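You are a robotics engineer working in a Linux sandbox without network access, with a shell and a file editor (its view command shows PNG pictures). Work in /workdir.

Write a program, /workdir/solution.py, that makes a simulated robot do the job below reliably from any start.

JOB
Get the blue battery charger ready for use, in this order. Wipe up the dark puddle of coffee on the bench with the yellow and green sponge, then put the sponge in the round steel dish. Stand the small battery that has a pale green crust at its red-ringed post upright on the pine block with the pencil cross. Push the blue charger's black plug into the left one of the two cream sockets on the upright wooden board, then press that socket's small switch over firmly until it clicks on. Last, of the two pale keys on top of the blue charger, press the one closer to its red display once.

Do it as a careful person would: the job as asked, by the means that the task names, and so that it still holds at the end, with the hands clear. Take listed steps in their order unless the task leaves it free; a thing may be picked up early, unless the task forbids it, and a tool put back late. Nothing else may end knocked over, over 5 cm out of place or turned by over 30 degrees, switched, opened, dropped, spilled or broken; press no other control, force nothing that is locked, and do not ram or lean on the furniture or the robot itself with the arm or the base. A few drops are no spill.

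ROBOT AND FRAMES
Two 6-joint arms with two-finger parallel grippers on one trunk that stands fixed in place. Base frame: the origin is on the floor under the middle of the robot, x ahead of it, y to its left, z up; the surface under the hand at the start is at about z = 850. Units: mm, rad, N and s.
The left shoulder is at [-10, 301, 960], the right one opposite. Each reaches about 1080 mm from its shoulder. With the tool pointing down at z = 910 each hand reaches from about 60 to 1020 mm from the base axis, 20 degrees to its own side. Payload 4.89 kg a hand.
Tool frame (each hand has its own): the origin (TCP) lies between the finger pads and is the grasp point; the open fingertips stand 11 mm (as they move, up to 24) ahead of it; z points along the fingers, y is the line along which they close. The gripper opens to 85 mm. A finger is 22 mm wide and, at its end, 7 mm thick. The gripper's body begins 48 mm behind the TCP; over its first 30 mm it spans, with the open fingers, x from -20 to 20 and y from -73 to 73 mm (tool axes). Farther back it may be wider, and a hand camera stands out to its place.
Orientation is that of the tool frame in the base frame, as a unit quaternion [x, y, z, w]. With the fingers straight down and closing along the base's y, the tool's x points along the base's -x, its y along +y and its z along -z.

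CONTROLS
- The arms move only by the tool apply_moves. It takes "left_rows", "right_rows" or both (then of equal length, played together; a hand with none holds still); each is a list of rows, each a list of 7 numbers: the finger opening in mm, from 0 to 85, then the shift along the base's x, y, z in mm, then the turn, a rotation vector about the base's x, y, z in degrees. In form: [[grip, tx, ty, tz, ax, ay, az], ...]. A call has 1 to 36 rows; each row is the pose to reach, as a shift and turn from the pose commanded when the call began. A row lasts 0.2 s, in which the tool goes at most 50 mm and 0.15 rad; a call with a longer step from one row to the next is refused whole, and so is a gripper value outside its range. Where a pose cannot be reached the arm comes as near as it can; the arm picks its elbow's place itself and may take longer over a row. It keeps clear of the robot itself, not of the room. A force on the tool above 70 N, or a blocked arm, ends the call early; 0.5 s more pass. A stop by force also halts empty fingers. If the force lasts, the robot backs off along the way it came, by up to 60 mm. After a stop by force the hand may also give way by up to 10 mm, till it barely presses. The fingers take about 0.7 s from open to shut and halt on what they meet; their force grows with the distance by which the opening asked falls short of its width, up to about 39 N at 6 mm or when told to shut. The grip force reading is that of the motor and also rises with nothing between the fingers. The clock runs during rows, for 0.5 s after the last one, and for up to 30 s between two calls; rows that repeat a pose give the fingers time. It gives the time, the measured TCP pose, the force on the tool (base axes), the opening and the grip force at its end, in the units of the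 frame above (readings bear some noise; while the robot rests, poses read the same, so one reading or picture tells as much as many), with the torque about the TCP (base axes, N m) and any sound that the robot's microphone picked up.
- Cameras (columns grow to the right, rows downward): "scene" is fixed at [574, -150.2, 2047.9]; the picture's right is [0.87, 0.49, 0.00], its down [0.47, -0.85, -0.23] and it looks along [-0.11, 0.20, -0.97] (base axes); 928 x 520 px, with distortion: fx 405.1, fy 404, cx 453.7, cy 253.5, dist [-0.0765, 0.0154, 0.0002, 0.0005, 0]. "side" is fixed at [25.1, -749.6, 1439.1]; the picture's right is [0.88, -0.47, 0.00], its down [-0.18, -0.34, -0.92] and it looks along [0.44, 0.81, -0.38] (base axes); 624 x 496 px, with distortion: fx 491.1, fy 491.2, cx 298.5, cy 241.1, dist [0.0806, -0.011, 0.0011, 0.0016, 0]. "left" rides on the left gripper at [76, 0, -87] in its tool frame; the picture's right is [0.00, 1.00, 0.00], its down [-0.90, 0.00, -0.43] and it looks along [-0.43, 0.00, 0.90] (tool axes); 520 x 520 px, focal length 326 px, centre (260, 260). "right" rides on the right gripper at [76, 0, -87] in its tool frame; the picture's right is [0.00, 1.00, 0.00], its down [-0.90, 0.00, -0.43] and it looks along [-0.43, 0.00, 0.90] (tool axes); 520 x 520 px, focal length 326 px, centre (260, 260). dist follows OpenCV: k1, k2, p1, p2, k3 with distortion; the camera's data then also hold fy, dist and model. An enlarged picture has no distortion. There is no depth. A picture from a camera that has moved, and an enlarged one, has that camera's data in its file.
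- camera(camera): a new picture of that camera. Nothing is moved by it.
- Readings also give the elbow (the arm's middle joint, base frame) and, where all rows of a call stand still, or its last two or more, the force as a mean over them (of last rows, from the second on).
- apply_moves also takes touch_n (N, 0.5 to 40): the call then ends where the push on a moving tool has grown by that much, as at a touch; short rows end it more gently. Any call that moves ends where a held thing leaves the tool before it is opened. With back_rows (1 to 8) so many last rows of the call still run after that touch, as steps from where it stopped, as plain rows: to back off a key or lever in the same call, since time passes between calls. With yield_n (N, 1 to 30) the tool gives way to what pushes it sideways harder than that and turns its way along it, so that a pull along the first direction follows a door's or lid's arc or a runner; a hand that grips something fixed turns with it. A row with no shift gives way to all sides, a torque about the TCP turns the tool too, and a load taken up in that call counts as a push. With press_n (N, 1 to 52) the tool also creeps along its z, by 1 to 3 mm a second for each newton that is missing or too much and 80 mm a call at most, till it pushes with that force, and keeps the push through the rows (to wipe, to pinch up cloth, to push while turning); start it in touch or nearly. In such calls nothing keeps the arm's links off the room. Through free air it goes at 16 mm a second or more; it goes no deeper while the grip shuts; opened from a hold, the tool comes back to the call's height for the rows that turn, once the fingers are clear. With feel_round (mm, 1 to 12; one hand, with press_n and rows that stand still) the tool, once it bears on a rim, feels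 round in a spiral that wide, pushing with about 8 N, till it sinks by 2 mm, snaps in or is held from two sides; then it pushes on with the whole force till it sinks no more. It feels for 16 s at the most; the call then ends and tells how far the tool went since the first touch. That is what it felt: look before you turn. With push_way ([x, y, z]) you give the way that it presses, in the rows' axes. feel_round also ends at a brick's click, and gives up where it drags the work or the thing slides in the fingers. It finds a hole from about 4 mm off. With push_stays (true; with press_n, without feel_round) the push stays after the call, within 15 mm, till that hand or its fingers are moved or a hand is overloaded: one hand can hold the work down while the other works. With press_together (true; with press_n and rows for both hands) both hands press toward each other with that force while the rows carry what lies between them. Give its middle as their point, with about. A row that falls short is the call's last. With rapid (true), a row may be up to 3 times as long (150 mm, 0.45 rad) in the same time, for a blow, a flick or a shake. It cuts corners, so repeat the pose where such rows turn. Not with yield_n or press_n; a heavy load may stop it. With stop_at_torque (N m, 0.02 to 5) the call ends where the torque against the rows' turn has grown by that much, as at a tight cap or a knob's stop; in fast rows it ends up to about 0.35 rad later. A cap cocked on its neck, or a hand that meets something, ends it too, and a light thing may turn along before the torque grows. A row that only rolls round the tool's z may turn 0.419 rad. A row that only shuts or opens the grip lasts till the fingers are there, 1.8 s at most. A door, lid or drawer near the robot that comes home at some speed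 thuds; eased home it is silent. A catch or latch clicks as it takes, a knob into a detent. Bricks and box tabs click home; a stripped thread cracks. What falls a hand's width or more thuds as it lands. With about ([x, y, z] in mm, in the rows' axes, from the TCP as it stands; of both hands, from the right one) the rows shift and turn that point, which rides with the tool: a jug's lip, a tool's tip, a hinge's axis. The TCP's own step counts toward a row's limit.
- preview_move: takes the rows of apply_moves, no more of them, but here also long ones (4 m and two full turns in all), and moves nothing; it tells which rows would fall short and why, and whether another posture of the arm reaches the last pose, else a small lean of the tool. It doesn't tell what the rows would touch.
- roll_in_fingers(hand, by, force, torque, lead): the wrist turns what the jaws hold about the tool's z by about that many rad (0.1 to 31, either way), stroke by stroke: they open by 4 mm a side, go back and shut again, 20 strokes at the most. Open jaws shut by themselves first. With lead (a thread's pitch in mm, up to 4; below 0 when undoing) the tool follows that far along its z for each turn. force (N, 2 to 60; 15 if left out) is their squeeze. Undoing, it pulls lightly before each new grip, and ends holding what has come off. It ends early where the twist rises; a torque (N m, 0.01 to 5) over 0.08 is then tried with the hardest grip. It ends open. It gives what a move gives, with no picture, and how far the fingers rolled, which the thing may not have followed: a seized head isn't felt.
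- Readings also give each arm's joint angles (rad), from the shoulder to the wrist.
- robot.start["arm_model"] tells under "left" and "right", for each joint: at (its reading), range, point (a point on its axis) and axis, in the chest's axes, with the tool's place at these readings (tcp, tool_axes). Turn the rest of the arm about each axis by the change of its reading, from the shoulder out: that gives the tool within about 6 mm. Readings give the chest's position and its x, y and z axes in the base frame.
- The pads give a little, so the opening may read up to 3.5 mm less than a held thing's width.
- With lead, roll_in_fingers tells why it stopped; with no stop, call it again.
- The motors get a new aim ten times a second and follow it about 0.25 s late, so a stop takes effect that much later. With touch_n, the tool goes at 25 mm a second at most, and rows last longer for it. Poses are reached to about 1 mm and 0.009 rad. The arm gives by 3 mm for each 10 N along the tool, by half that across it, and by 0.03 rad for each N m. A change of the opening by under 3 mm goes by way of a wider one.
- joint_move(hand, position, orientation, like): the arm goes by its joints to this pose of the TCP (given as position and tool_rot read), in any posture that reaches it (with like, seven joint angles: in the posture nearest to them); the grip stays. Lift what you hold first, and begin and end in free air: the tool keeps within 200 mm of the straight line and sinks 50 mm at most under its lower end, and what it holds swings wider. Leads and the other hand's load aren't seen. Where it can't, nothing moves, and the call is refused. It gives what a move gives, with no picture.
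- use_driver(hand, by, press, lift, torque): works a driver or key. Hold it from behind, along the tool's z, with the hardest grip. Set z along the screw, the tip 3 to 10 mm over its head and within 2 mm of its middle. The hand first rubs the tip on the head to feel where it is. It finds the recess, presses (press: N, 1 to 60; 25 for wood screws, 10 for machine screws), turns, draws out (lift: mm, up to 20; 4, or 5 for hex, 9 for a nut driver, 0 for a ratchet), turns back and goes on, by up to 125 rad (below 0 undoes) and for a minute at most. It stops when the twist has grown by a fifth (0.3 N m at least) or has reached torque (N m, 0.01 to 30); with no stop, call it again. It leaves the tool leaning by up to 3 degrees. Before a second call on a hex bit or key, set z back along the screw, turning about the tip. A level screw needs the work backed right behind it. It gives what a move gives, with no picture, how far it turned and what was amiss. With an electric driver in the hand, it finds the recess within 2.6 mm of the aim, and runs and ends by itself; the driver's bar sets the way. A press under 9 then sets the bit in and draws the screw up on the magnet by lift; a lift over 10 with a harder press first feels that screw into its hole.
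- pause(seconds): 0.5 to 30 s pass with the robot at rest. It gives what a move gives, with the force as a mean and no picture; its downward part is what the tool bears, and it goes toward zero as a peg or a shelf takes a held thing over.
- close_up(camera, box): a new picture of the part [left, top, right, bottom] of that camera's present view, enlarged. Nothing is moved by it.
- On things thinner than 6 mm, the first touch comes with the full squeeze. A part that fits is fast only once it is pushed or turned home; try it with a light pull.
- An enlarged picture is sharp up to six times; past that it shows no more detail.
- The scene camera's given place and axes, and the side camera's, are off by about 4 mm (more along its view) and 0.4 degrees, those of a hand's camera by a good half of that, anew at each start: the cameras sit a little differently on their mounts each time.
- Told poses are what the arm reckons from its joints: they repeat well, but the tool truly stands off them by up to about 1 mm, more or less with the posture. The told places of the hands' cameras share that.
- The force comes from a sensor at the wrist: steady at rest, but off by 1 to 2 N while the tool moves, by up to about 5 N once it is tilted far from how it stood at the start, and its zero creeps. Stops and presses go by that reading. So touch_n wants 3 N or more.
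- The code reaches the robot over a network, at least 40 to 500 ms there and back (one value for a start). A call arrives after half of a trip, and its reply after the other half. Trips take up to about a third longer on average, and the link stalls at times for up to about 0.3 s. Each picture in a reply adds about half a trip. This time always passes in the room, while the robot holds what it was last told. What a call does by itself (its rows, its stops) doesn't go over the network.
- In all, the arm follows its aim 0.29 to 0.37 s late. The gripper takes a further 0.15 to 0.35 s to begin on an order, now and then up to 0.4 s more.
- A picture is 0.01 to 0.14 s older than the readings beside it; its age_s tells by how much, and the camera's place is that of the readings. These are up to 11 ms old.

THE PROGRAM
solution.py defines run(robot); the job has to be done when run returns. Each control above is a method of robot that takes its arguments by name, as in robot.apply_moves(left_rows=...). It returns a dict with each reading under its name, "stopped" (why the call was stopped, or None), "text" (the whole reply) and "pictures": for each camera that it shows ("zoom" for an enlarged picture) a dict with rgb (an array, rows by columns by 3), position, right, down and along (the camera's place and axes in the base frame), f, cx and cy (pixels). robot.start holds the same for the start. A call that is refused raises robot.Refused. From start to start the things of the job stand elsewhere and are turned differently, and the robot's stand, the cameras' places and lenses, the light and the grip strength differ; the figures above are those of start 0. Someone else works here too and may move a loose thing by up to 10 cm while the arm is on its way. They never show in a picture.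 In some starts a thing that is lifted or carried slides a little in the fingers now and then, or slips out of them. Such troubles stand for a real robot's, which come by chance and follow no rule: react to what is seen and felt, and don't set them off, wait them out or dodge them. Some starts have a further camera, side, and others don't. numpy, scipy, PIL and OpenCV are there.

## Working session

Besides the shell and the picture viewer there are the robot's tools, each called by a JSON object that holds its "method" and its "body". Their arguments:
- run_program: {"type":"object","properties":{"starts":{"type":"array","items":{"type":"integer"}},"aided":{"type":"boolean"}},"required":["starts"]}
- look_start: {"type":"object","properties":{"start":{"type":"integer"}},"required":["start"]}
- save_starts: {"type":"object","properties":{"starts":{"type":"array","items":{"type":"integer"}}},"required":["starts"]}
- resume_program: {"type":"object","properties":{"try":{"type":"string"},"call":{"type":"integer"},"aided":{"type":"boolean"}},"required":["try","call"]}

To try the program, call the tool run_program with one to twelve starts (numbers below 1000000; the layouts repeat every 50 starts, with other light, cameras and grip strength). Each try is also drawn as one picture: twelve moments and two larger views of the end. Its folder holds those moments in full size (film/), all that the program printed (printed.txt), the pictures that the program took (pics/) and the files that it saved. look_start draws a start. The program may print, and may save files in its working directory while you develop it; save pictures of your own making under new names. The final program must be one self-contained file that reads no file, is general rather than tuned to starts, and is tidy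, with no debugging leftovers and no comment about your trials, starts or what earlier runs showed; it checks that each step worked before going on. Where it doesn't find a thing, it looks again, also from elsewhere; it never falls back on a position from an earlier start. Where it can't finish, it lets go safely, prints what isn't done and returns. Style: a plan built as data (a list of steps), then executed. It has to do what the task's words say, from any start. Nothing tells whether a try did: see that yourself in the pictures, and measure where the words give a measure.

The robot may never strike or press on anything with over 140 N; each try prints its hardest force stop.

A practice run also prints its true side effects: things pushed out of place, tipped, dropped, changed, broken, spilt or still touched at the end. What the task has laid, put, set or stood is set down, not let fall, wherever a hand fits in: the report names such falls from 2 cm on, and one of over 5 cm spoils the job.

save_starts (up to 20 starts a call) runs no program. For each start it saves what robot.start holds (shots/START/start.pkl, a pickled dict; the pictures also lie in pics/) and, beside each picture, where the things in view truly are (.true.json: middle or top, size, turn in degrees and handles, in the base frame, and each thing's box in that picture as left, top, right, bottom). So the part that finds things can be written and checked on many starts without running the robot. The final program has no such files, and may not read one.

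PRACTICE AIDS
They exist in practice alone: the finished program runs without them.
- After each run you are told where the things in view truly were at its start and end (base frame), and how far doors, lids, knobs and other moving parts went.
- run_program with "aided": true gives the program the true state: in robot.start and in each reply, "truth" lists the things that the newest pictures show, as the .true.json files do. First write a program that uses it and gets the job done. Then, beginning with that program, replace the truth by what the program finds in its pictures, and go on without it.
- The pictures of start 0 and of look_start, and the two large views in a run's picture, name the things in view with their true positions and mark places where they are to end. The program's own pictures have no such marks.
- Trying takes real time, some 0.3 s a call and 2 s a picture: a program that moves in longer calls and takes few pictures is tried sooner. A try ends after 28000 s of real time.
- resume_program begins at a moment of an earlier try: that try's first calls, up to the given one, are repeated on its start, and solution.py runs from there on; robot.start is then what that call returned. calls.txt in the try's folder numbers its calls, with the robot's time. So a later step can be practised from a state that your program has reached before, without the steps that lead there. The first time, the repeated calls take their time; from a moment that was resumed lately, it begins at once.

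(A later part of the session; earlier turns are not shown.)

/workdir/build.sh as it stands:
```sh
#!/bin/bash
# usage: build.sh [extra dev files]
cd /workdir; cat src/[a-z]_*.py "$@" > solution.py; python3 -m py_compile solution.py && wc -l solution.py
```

```bash
cd /workdir; cat src/b_view.py src/c_find.py
```

```text
# ---------------------------------------------------------------- pictures

PAD_RIM, PAD_TIP, PAD_HEEL = (1.3, 6.6), 7.5, -29.8


class View:
    """A picture together with its camera."""

    FINGERS = np.array([[0, 400], [25, 380], [48, 335], [76, 296], [158, 296], [160, 400], [132, 456],
                        [388, 456], [360, 400], [362, 296], [444, 296], [472, 335], [495, 380], [520, 400],
                        [520, 520], [0, 520]], float)

    def __init__(self, picture, mount_error=None):
        self.rgb = picture["rgb"]
        self.at = np.array(picture["position"], float)
        self.axes = np.array([picture["right"], picture["down"], picture["along"]], float)
        self.f = vec(picture["f"], picture.get("fy") or picture["f"])
        self.centre = vec(picture["cx"], picture["cy"]) - 0.5
        self.dist = np.array(picture["dist"] if picture.get("dist") is not None else [0.0] * 5, float)
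        self.clear = np.ones(self.rgb.shape[:2], np.uint8)
        if mount_error is not None:
            self.at += (CAMERA_AXES @ mount_error) @ self.axes
            outline = (self.FINGERS - CAMERA_PX / 2) / CAMERA_F * self.f + self.centre
            cv2.fillPoly(self.clear, [np.round(outline).astype(np.int32)], 0)

    def project(self, points):
        local = (np.asarray(points, float) - self.at) @ self.axes.T
        xy = local[..., :2] / np.maximum(local[..., 2:], 1.0)
        if self.dist.any():
            r2 = np.minimum((xy ** 2).sum(-1, keepdims=True), 4.0)
            xy = xy * (1 + self.dist[0] * r2 + self.dist[1] * r2 ** 2)
        return xy * self.f + self.centre

    def rays(self, pixels):
        xy = seen = (np.asarray(pixels, float) - self.centre) / self.f
        for _ in range(8 if self.dist.any() else 0):
            r2 = (xy ** 2).sum(-1, keepdims=True)
            xy = seen / (1 + self.dist[0] * r2 + self.dist[1] * r2 ** 2)
        rays = xy @ self.axes[:2] + self.axes[2]
        return rays / np.linalg.norm(rays, axis=-1, keepdims=True)

    def on_plane(self, pixels, point, normal=UP):
        rays = self.rays(pixels)
        return self.at + rays * (((point - self.at) @ normal) / (rays @ normal))[..., None]

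    def scale(self, point):
        """Pixels per mm at a point."""
        return self.f[0] / max((point - self.at) @ self.axes[2], 1.0)

    def hide(self, solid):
        """Marks what a convex solid covers as not seen."""
        cv2.fillConvexPoly(self.clear, cv2.convexHull(np.clip(self.project(solid), -1e4, 1e4).astype(np.int32)), 0)

    def hide_balls(self, balls):
        for ball in balls[(balls[:, :3] - self.at) @ self.axes[2] > balls[:, 3]]:
            column, row = np.clip(self.project(ball[:3]), -1e4, 1e4).astype(int).tolist()
            cv2.circle(self.clear, (column, row), int(ball[3] * self.scale(ball[:3])), 0, -1)

    def sees(self, points):
        return sample(self.clear, self.project(points), cv2.INTER_NEAREST) > 0


def sample(image, pixels, method=cv2.INTER_LINEAR):
    """The image's values at an array of (column, row) places; zero outside."""
    flat = np.asarray(pixels, np.float32).reshape(-1, 2)
    width = 1024
    padded = np.zeros((-(-len(flat) // width) * width, 2), np.float32)
    padded[:len(flat)] = np.clip(flat, -1e4, 1e4)
    values = cv2.remap(image, padded.reshape(-1, width, 2), None, method)
    return values.reshape((-1,) + image.shape[2:])[:len(flat)].reshape(np.shape(pixels)[:-1] + image.shape[2:])


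class Chart:
    """What a view shows on a plane, to scale: rows run along the frame's x, columns along its y."""

    def __init__(self, view, frame, half, mm):
        self.frame, self.mm = frame, mm
        self.half = np.broadcast_to(np.array(half, float), 2)
        shape = (2 * self.half / mm).astype(int) + 1
        self.points = self.place(np.stack(np.meshgrid(np.arange(shape[1]), np.arange(shape[0])), -1))
        pixels = view.project(self.points)
        blur = 0.4 * mm * view.scale(frame.p)
        source = cv2.GaussianBlur(view.rgb, (0, 0), blur) if blur > 0.5 else view.rgb
        self.rgb = sample(source, pixels).astype(np.float32)
        self.seen = ndimage.binary_erosion(sample(view.clear, pixels, cv2.INTER_NEAREST) > 0, border_value=1)
        self.wood = wood_colour(self.rgb)
        self.tint = self.rgb / self.wood

    def place(self, pixels):
        xy = np.asarray(pixels, float)[..., ::-1] * self.mm - self.half
        return self.frame(np.concatenate([xy, np.zeros_like(xy[..., :1])], -1))

    def pixel(self, points):
        return ((self.frame.inv()(points)[..., :2] + self.half) / self.mm)[..., ::-1]


def camera_pose(target, azimuth, slant, distance):
    """Tool pose whose camera looks at the target, heading along azimuth, slant degrees off straight down."""
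    R = turn("z", azimuth) @ turn("y", 25.5 - slant) @ DOWN
    return Pose(target - R @ (CAMERA_AT + distance * CAMERA_AXES[2]), R)


def picture(rig, camera):
    return View(rig.call("camera", camera=camera)["pictures"][camera], rig.camera_error.get(camera))


def close_picture(rig, hand, point, radius):
    """An enlarged picture of what lies within a radius of a point."""
    local = CAMERA_AXES @ (rig.pose(hand).inv()(point) - CAMERA_AT)
    side = int(np.clip(2 * CAMERA_F * radius / max(local[2], 1.0), 86, CAMERA_PX))
    corner = np.clip(CAMERA_PX / 2 + CAMERA_F * local[:2] / max(local[2], 1.0) - side / 2, 0, CAMERA_PX - side)
    left, top = int(corner[0]), int(corner[1])
    reply = rig.call("close_up", camera=hand, box=[left, top, left + side, top + side])
    return View(reply["pictures"]["zoom"], rig.camera_error[hand])


def edge_offsets(tones, pixels, normals, reach, signs):
    """For each point, how far along its normal (pixels) the clearest edge lies, and how clear it is.

    A sign of 1 asks for an edge that is brighter outside, -1 for one that is darker, 0 for either."""
    steps = np.arange(-reach - 1, reach + 1.01, 0.5)
    sideways = normals[:, ::-1] * [1, -1]
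    line = pixels[:, None] + steps[None, :, None] * normals[:, None]
    profile = sum(sample(tones, line + s * sideways[:, None], cv2.INTER_LINEAR) for s in (-1.5, 0, 1.5)) / 3
    slope = (profile[:, 4:] - profile[:, :-4]).reshape(len(pixels), len(steps) - 4, -1)
    steps = steps[2:-2]
    size = np.linalg.norm(slope, axis=2) / math.sqrt(slope.shape[2])
    size = np.where(signs[:, None] * slope[..., :2].sum(2) < 0, 0, size)
    best = np.clip((np.sqrt(size) * np.exp(-0.5 * (steps / (0.9 * reach)) ** 2)).argmax(1), 1, len(steps) - 2)
    before, peak, after = (size[np.arange(len(pixels)), best + d] for d in (-1, 0, 1))
    refine = np.clip(0.5 * (before - after) / np.minimum(before - 2 * peak + after, -1e-6), -1, 1)
    return steps[best] + 0.5 * refine, peak


def log_tones(view, blur=1.0):
    return cv2.GaussianBlur(np.log(view.rgb.astype(np.float32) + 25), (0, 0), blur)


def disc(radius):
    size = 2 * max(int(round(radius)), 1) + 1
    return cv2.getStructuringElement(cv2.MORPH_ELLIPSE, (size, size))


def fill_glints(mask, largest):
    holes, count = ndimage.label(~mask)
    return mask | (np.bincount(holes.ravel(), minlength=count + 1) < largest)[holes]


def wood_colour(rgb):
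    """The typical colour of the brown pixels."""
    pixels = rgb.reshape(-1, 3).astype(np.float32)[::7]
    brown = pixels[(pixels[:, 0] > 1.4 * pixels[:, 2] + 6) & (pixels[:, 1] > 0.45 * pixels[:, 0])]
    return np.median(brown, 0) if len(brown) > 50 else vec(120, 78, 42)


def blackness(rgb, wood):
    """Where a picture shows something black or dark grey rather than the wood, whose colour is given."""
    red, blue = rgb[..., 0] / wood[0], rgb[..., 2] / wood[2]
    return (red < 0.25 + 0.38 * blue) & (red < 0.95) & (blue < 2.2 * red + 1.0)


def snap(view, outline, values, reaches, spread, tolerance=1.2):
    """Adjusts values till the outline lies on the picture's edges; also gives the share of it that does.

    outline(values) gives points, outward directions and edge signs; spread is how far each value may stray."""
    tones, first, spread = log_tones(view, 0.8), np.array(values, float), np.array(spread, float)
    values, share = first, 0.0
    for reach in reaches:
        points, outward, signs = outline(values)
        pixels, seen = view.project(points), view.sees(points)
        if seen.sum() < 8:
            return values, 0.0
        along = view.project(points + 0.1 * outward[1]) - pixels
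        normals = along[:, ::-1] * [1, -1] / np.linalg.norm(along, axis=1, keepdims=True)
        normals *= np.sign(((view.project(points + 0.1 * outward[0]) - pixels) * normals).sum(1, keepdims=True))
        rows = np.stack([((view.project(outline(values + 0.01 * d)[0]) - pixels) * normals).sum(1) / 0.01
                         for d in np.eye(len(values))], 1)
        gaps, clarity = edge_offsets(tones, pixels, normals, reach, signs)
        weights, noise, step = seen * np.clip(clarity / 0.1, 0, 1), max(0.2 * reach, 0.5), np.zeros(len(values))
        for width in (3.0, 1.5, 1.0, 1.0):
            w = weights / (1 + ((gaps - rows @ step) / (width * noise)) ** 2) / noise ** 2
            step = np.linalg.solve((rows.T * w) @ rows + np.diag(spread ** -2.0),
                                   (rows.T * w) @ gaps + (first - values) / spread ** 2)
        values = values + step
        share = float((weights * (np.abs(gaps - rows @ step) < tolerance)).sum() / seen.sum())
    return values, share


def edge_points(segments, spacing):
    """Points, (outward, along) directions and signs for segments given as (start, end, outward, sign)."""
    points, outward, along, signs = [], [], [], []
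    for start, end, out, sign in segments:
        start, end = np.array(start, float), np.array(end, float)
        for t in np.linspace(0, 1, max(2, int(np.linalg.norm(end - start) / spacing) + 1)):
            points.append(start + t * (end - start)), outward.append(out), along.append(unit(end - start))
            signs.append(sign)
    return np.array(points), np.array([outward, along], float), np.array(signs, float)


def mount_error(picture_data, opening):
    """How far a hand camera sits from its told place (tool axes), judged by the pale rims of the open pads."""
    view = View({**picture_data, "position": CAMERA_AT, "right": CAMERA_AXES[0], "down": CAMERA_AXES[1],
                 "along": CAMERA_AXES[2]})
    segments = []
    for side in (-1, 1):
        inner, outer = side * (opening / 2 + PAD_RIM[0]), side * (opening / 2 + PAD_RIM[1])
        segments += [((11, inner, 4), (11, inner, -24), (0, -side, 0), -1),
                     ((11, outer, -6), (11, outer, -22), (0, side, 0), -1),
                     ((11, inner + side, PAD_TIP), (11, outer - side, PAD_TIP), (0, 0, 1), 0),
                     ((11, inner - side, PAD_HEEL), (11, outer - 3.5 * side, PAD_HEEL), (0, 0, -1), -1)]
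    points, ways, signs = edge_points(segments, 0.7)
    span = np.arange(-9, 9.1, 0.6)
    errors = np.stack(np.meshgrid(span, span, span), -1).reshape(-1, 1, 3)
    tones = log_tones(view, 1.2).mean(2)
    pale, dark = (sample(tones, view.project((points + d * ways[0])[::3] - errors)) for d in (-1.2, 1.2))
    contrast = np.where(signs[::3] == 0, np.abs(pale - dark), pale - dark)
    rough = errors[np.clip(contrast, -0.3, 0.4).sum(1).argmax(), 0]
    return snap(view, lambda error: (points - error, ways, signs), rough, (3, 2, 2), [5, 5, 5])


# ---------------------------------------------------------------- finding things on the bench

BENCH = 850.0
BENCH_AREA = (vec(450, 60, BENCH), (280, 700))      # middle and half sizes of the part within reach
SPONGE_SIZE, BLOCK_SIZE, BATTERY_SIZE = vec(90, 60, 31), vec(200, 90, 35), vec(151, 65, 94)
DISH_RADIUS, DISH_HEIGHT, DISH_FLOOR = 74.0, 42.0, 14.0
CRUST_OFFSET = 22.5         # from the battery's middle


def ramp(values, low, high):
    return np.clip((values - low) / (high - low), 0, 1)


def flat_pose(point, yaw):
    return Pose(point, turn("z", yaw))


def chart_at(view, height, area):
    middle, half = area
    return Chart(view, Pose([middle[0], middle[1], height]), half, 2.5 if np.max(half) > 250 else 1.6)


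def shape_scores(chart, likeness, depth, band):
    """How well a shape fits at each place: alike within, unlike around. depth: mm inside its outline, as a kernel."""
    score, shown = 0, 1
    for part, wanted in (((depth > 1) & (depth < 2 * band), likeness), ((depth < -2) & (depth > -band), 1 - likeness)):
        kernel = part.astype(np.float32) / part.sum()
        seen, hits = (cv2.filter2D(image.astype(np.float32), -1, kernel, borderType=cv2.BORDER_CONSTANT)
                      for image in (chart.seen, wanted * chart.seen))
        score, shown = score + hits / np.maximum(seen, 0.05), np.minimum(shown, seen)
    return (score - 1) * ramp(shown, 0.05, 0.4) * (0.9 + 0.1 * shown)


def kernel_grid(chart, radius):
    span = np.arange(-int(radius / chart.mm), int(radius / chart.mm) + 1) * chart.mm
    return np.meshgrid(span, span, indexing="ij")


def best_rectangle(chart, likeness, size, band, allowed=True, yaws=range(0, 180, 4)):
    """The pose and score of the rectangle that best covers what is alike."""
    x, y = kernel_grid(chart, np.hypot(*size[:2]) / 2 + band)
    best = (-1.0, None)
    for yaw in yaws:
        c, s = turn("z", yaw)[:2, 0]
        depth = np.minimum(size[0] / 2 - np.abs(c * x + s * y), size[1] / 2 - np.abs(c * y - s * x))
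        scores = shape_scores(chart, likeness, depth, band) * allowed
        at = np.unravel_index(scores.argmax(), scores.shape)
        if scores[at] > best[0]:
            best = (float(scores[at]), flat_pose(chart.points[at], yaw))
    return best


def snap_box(view, top, size, sign, silhouette):
    """Refines the pose of a box's top face on its edges; with silhouette, a side in view counts by its foot."""
    eye, segments = top.inv()(view.at), []
    for axis in (0, 1):
        for side in (-1, 1):
            out, along = side * np.eye(3)[axis], np.eye(3)[1 - axis]
            middle = out * size[axis] / 2
            if silhouette and (eye - middle) @ out > 0:
                middle = middle - UP * size[2]
            half = along * (size[1 - axis] / 2 - 9)
            segments.append((middle - half, middle + half, out, sign))
    points, ways, signs = edge_points(segments, 3.0)

    def outline(values):
        pose = flat_pose([values[0], values[1], top.p[2]], values[2])
        return pose(points), ways @ pose.R.T, signs
    reach = max(4.0, 6 * view.scale(top.p))
    values, share = snap(view, outline, [*top.p[:2], heading(top.R[:, 0])], (reach, 0.6 * reach, 3, 2), [8, 8, 8])
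    return flat_pose([values[0], values[1], top.p[2]], values[2]), share


def blobs(chart, mask, thinnest, sizes):
    """The patches of a mask, without its thin parts, whose areas (square mm) lie within the sizes."""
    labels, count = ndimage.label(cv2.morphologyEx((mask & chart.seen).astype(np.uint8), cv2.MORPH_OPEN,
                                                   disc(thinnest / 2 / chart.mm)))
    areas = np.bincount(labels.ravel(), minlength=count + 1) * chart.mm ** 2
    return [labels == label for label in range(1, count + 1) if sizes[0] < areas[label] < sizes[1]]


def greenness(chart):
    return ramp(chart.tint[..., 1] / (chart.tint[..., 0] + 0.02), 1.7, 2.1) * (chart.rgb[..., 1] > 1.1 * chart.rgb[..., 2])


def find_sponge(view, area, floor=BENCH):
    """Like the other finders: (score, pose of the top face), or None."""
    chart = chart_at(view, floor + SPONGE_SIZE[2], area)
    red, green, blue = np.moveaxis(chart.tint + 0.02, -1, 0)
    yellowness = ramp(green / red, 1.25, 1.4) * ramp(green / blue, 0.95, 1.15) * ramp(green, 1.2, 1.6)
    for likeness in (greenness(chart), yellowness):
        score, top = best_rectangle(chart, likeness, SPONGE_SIZE, band=10.0)
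        if score > 0.62:
            return score, snap_box(view, top, SPONGE_SIZE - [1, 1, 0], 0, False)[0]
    return None


def sponge_slide(view, top):
    """How far along its length a held sponge sits from a pose, judged by its end under the camera; None if unseen."""
    toward = np.sign(top.inv()(view.at)[0])
    chart = Chart(view, top, (110, 70), 1.0)
    strip = slice(58, 83)
    green = (greenness(chart)[:, strip].mean(1) > 0.5)[::int(toward)]
    seen = chart.seen[:, strip].all(1)[::int(toward)]
    ends = np.flatnonzero(green[:-1] & seen[1:] & ~green[1:] & ndimage.binary_opening(green, np.ones(12))[:-1])
    return toward * (ends[-1] - 110 + 0.5 - SPONGE_SIZE[0] / 2) if len(ends) else None


def find_block(view, area):
    chart = chart_at(view, BENCH + BLOCK_SIZE[2], area)
    red, green, blue = np.moveaxis(chart.tint + 0.02, -1, 0)
    around = cv2.blur(np.clip(green, 0.5, 1.4) * chart.seen, (121, 121)) / (cv2.blur(chart.seen * 1.0, (121, 121)) + 1e-3)
    likeness = (ramp(green / (0.6 * around + 0.4), 1.05, 1.45) * ramp(green / red, 1.02, 1.12)
                * ramp(blue / red, 2.3, 1.9) * ramp(green / red, 1.7, 1.5))
    score, top = best_rectangle(chart, likeness, BLOCK_SIZE, band=16.0)
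    if score < 0.4:
        return None
    top, share = snap_box(view, top, BLOCK_SIZE, 0, True)
    return (score, top) if share > 0.55 else None


def find_battery(view, area, floor=BENCH):
    """The black battery whose pale green crust lies between its middle and a red ring."""
    chart = chart_at(view, floor + BATTERY_SIZE[2], area)
    red, green, blue = np.moveaxis(chart.tint + 0.02, -1, 0)
    black, reds = blackness(chart.rgb, chart.wood), (red > 1.7 * green) & (red > 0.7)
    greenish = (chart.rgb[..., 1] > chart.rgb[..., 2] * 1.06) & (green > 1.45 * red)
    found = []
    for brightness in (1.15, 1.7, 2.3):
        for crust in blobs(chart, (green > brightness) & (green > 1.3 * red) & (blue > 1.6 * red), 8, (500, 1500)):
            away = ndimage.distance_transform_edt(~crust) * chart.mm
            collar = reds & (away < 15)
            if min((greenish & crust).sum() / 120, collar.sum() / 25) * chart.mm ** 2 < 1:
                continue
            if black[(away > 3) & (away < 11)].mean() < 0.3:
                continue
            spot = chart.points[crust].mean(0)
            way = unit(spot - chart.points[collar].mean(0))
            likeness = fill_glints(black | (away < 5) | (reds & (away < 30)), 900 / chart.mm ** 2)
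            allowed = np.linalg.norm(chart.points - spot - CRUST_OFFSET * way, axis=-1) < 15
            score, top = best_rectangle(chart, likeness * 1.0, BATTERY_SIZE, 10.0, allowed, heading(way) + np.arange(-32, 33, 4))
            found.append((score, top @ Pose([top.inv()(spot)[0] + CRUST_OFFSET, 0, 0])))
    score, top = max(found, key=lambda pair: pair[0], default=(0.0, None))
    return (0.5 + 0.5 * score, snap_box(view, top, BATTERY_SIZE, 1, True)[0]) if score > 0.4 else None


def battery_sag(view, top):
    """How far below a pose the top of a held battery shows, judged by its long edges under the camera."""
    toward, sags = np.sign(top.inv()(view.at)[0]), np.arange(-3.0, 32.0)
    edges = np.array([(toward * x, side, 0) for x in range(22, 66, 2) for side in (-1, 1)], float)
    tones = log_tones(view).mean(2)
    inner, outer = (sample(tones, view.project(top(edges * [1, BATTERY_SIZE[1] / 2 + out, 0] - sags[:, None, None] * UP)))
                    for out in (-1.2, 1.2))
    return float(sags[np.minimum(outer - inner, 0.4).sum(1).argmax()])


def fit_rim(view, near):
    """The dish's rim, by its edge alone, within a finger's width of a point: (share seen, pose), or None."""
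    out = np.c_[ring(1.0, 120), np.zeros(120)]
    ways = np.array([out, np.cross(UP, out)])
    tones, span = log_tones(view), np.arange(-16, 17, 1.5)
    places = near + np.stack(np.meshgrid(span, span, [0]), -1).reshape(-1, 1, 3)
    inner, outer = (sample(tones, view.project(places + radius * out)) for radius in (DISH_RADIUS - 1, DISH_RADIUS + 3))
    contrast = np.minimum(np.abs(inner - outer).mean(-1), 0.4) * view.sees(places + DISH_RADIUS * out)
    rough = places[contrast.sum(1).argmax(), 0]
    reach = max(4.0, 2.5 * view.scale(rough))
    values, share = snap(view, lambda v: (vec(*v, rough[2]) + DISH_RADIUS * out, ways, np.zeros(120)),
                         rough[:2], (reach, 0.7 * reach), [5, 5], max(1.2, 0.9 * view.scale(rough)))
    return (share, Pose([*values, rough[2]])) if share > 0.45 else None


def find_dish(view, area):
    chart = chart_at(view, BENCH + DISH_HEIGHT, area)
    red, green, blue = np.moveaxis(chart.tint + 0.02, -1, 0)
    steel = np.maximum(ramp(blue / red, 1.2, 1.65) * ramp(blue, 0.7, 1.1), greenness(chart))
    x, y = kernel_grid(chart, DISH_RADIUS + 24)
    scores = shape_scores(chart, steel, DISH_RADIUS - np.hypot(x, y), 24.0)
    peaks, found = (scores == ndimage.maximum_filter(scores, int(80 / chart.mm))) & (scores > 0.4), []
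    for score, point in zip(scores[peaks], chart.points[peaks]):
        rim = fit_rim(view, point)
        if rim:
            shown = view.sees(rim[1](np.c_[ring(DISH_RADIUS), np.zeros(48)])).mean()
            found.append((float(score * (0.5 + 0.5 * shown)), rim[1]))
    return max(found, key=lambda pair: pair[0], default=None)


def wetness(chart):
    """Where the bench shows the deep red-brown of coffee."""
    red, green, blue = np.moveaxis(cv2.GaussianBlur(chart.tint.astype(np.float32), (0, 0), 1.0 / chart.mm) + 0.02, -1, 0)
    return (blue < 0.6 * red) & (green < 0.84 * red) & (green > 0.42 * red) & (green < 0.8) & (red > 0.3) & chart.seen


def beads(chart):
    """Where small drops of coffee show: much darker and redder than the bench just around them."""
    rgb = cv2.GaussianBlur(chart.rgb, (0, 0), 0.7 / chart.mm)
    around = cv2.medianBlur(rgb.astype(np.uint8), 2 * int(16 / chart.mm) + 1)
    red, green, blue = np.moveaxis((rgb + 2) / (around + 2.0), -1, 0)
    on_wood = (np.abs(np.log(around[..., 1] / chart.wood[1] + 0.01)) < 0.6) & (around[..., 0] > 1.2 * around[..., 1])
    return (green < 0.66) & (blue < 0.76 * red) & (green < 0.92 * red) & (red > 0.35) & on_wood & chart.seen


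def find_puddle(view, area):
    """(score, pose at its middle, its points), or None."""
    chart = chart_at(view, BENCH, area)
    wet = wetness(chart).astype(np.uint8)
    cores = cv2.morphologyEx(wet, cv2.MORPH_OPEN, disc(7 / chart.mm))
    labels, count = ndimage.label(cv2.morphologyEx(cores, cv2.MORPH_CLOSE, disc(10 / chart.mm)))
    best = None
    for label in range(1, count + 1):
        blob = labels == label
        away = ndimage.distance_transform_edt(~blob) * chart.mm
        size = blob.sum() * chart.mm ** 2
        around = (away > 4) & (away < 14) & chart.seen
        if not 1200 < size < 20000 or not around.any():
            continue
        blue = chart.tint[..., 2]
        score = (1 - np.median(blue[blob]) / np.median(blue[around])) * min(1.0, size / 3500)
        if score > 0.25 and (best is None or score > best[0]):
            points = chart.points[blob | ((away < 8) & (wet > 0))]
            best = (float(score), Pose((points.min(0) + points.max(0)) / 2), points)
    return best


def find_plugs(view, area, height=BENCH + 26):
    """Places of round black things of the plug's size that lie free, as (score, point), the likeliest first."""
    chart = chart_at(view, height, area)
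    black = fill_glints(blackness(chart.rgb, chart.wood), 200 / chart.mm ** 2)
    x, y = kernel_grid(chart, 38)
    radius = np.hypot(x, y)
    scores = shape_scores(chart, black * 1.0, np.where(radius < 20, 17 - radius, np.minimum(0, 22 - radius)), 11.0)
    peaks = (scores == ndimage.maximum_filter(scores, int(40 / chart.mm))) & (scores > 0.45) & chart.seen
    return sorted(zip(scores[peaks].tolist(), chart.points[peaks]), key=lambda found: -found[0])


def stray_things(view, point, half):
    """Points of the leads, and of small pale things, that lie round a point on the bench."""
    chart = Chart(view, Pose([*point[:2], BENCH + 10]), half, 1.5)
    red, green, _ = np.moveaxis(chart.tint + 0.02, -1, 0)
    leads = blobs(chart, blackness(chart.rgb, chart.wood), 2, (90, 1e6))
    bits = blobs(chart, (green > 1.6) & (red > 1.3), 15, (250, 1200))
    return [np.vstack([chart.points[blob][::5] for blob in found] + [np.full((1, 3), 9e3)]) for found in (leads, bits)]
```

```bash
cd /workdir; cp -r src src_020; ./build.sh dev.py
```

```text
2377 solution.py
```

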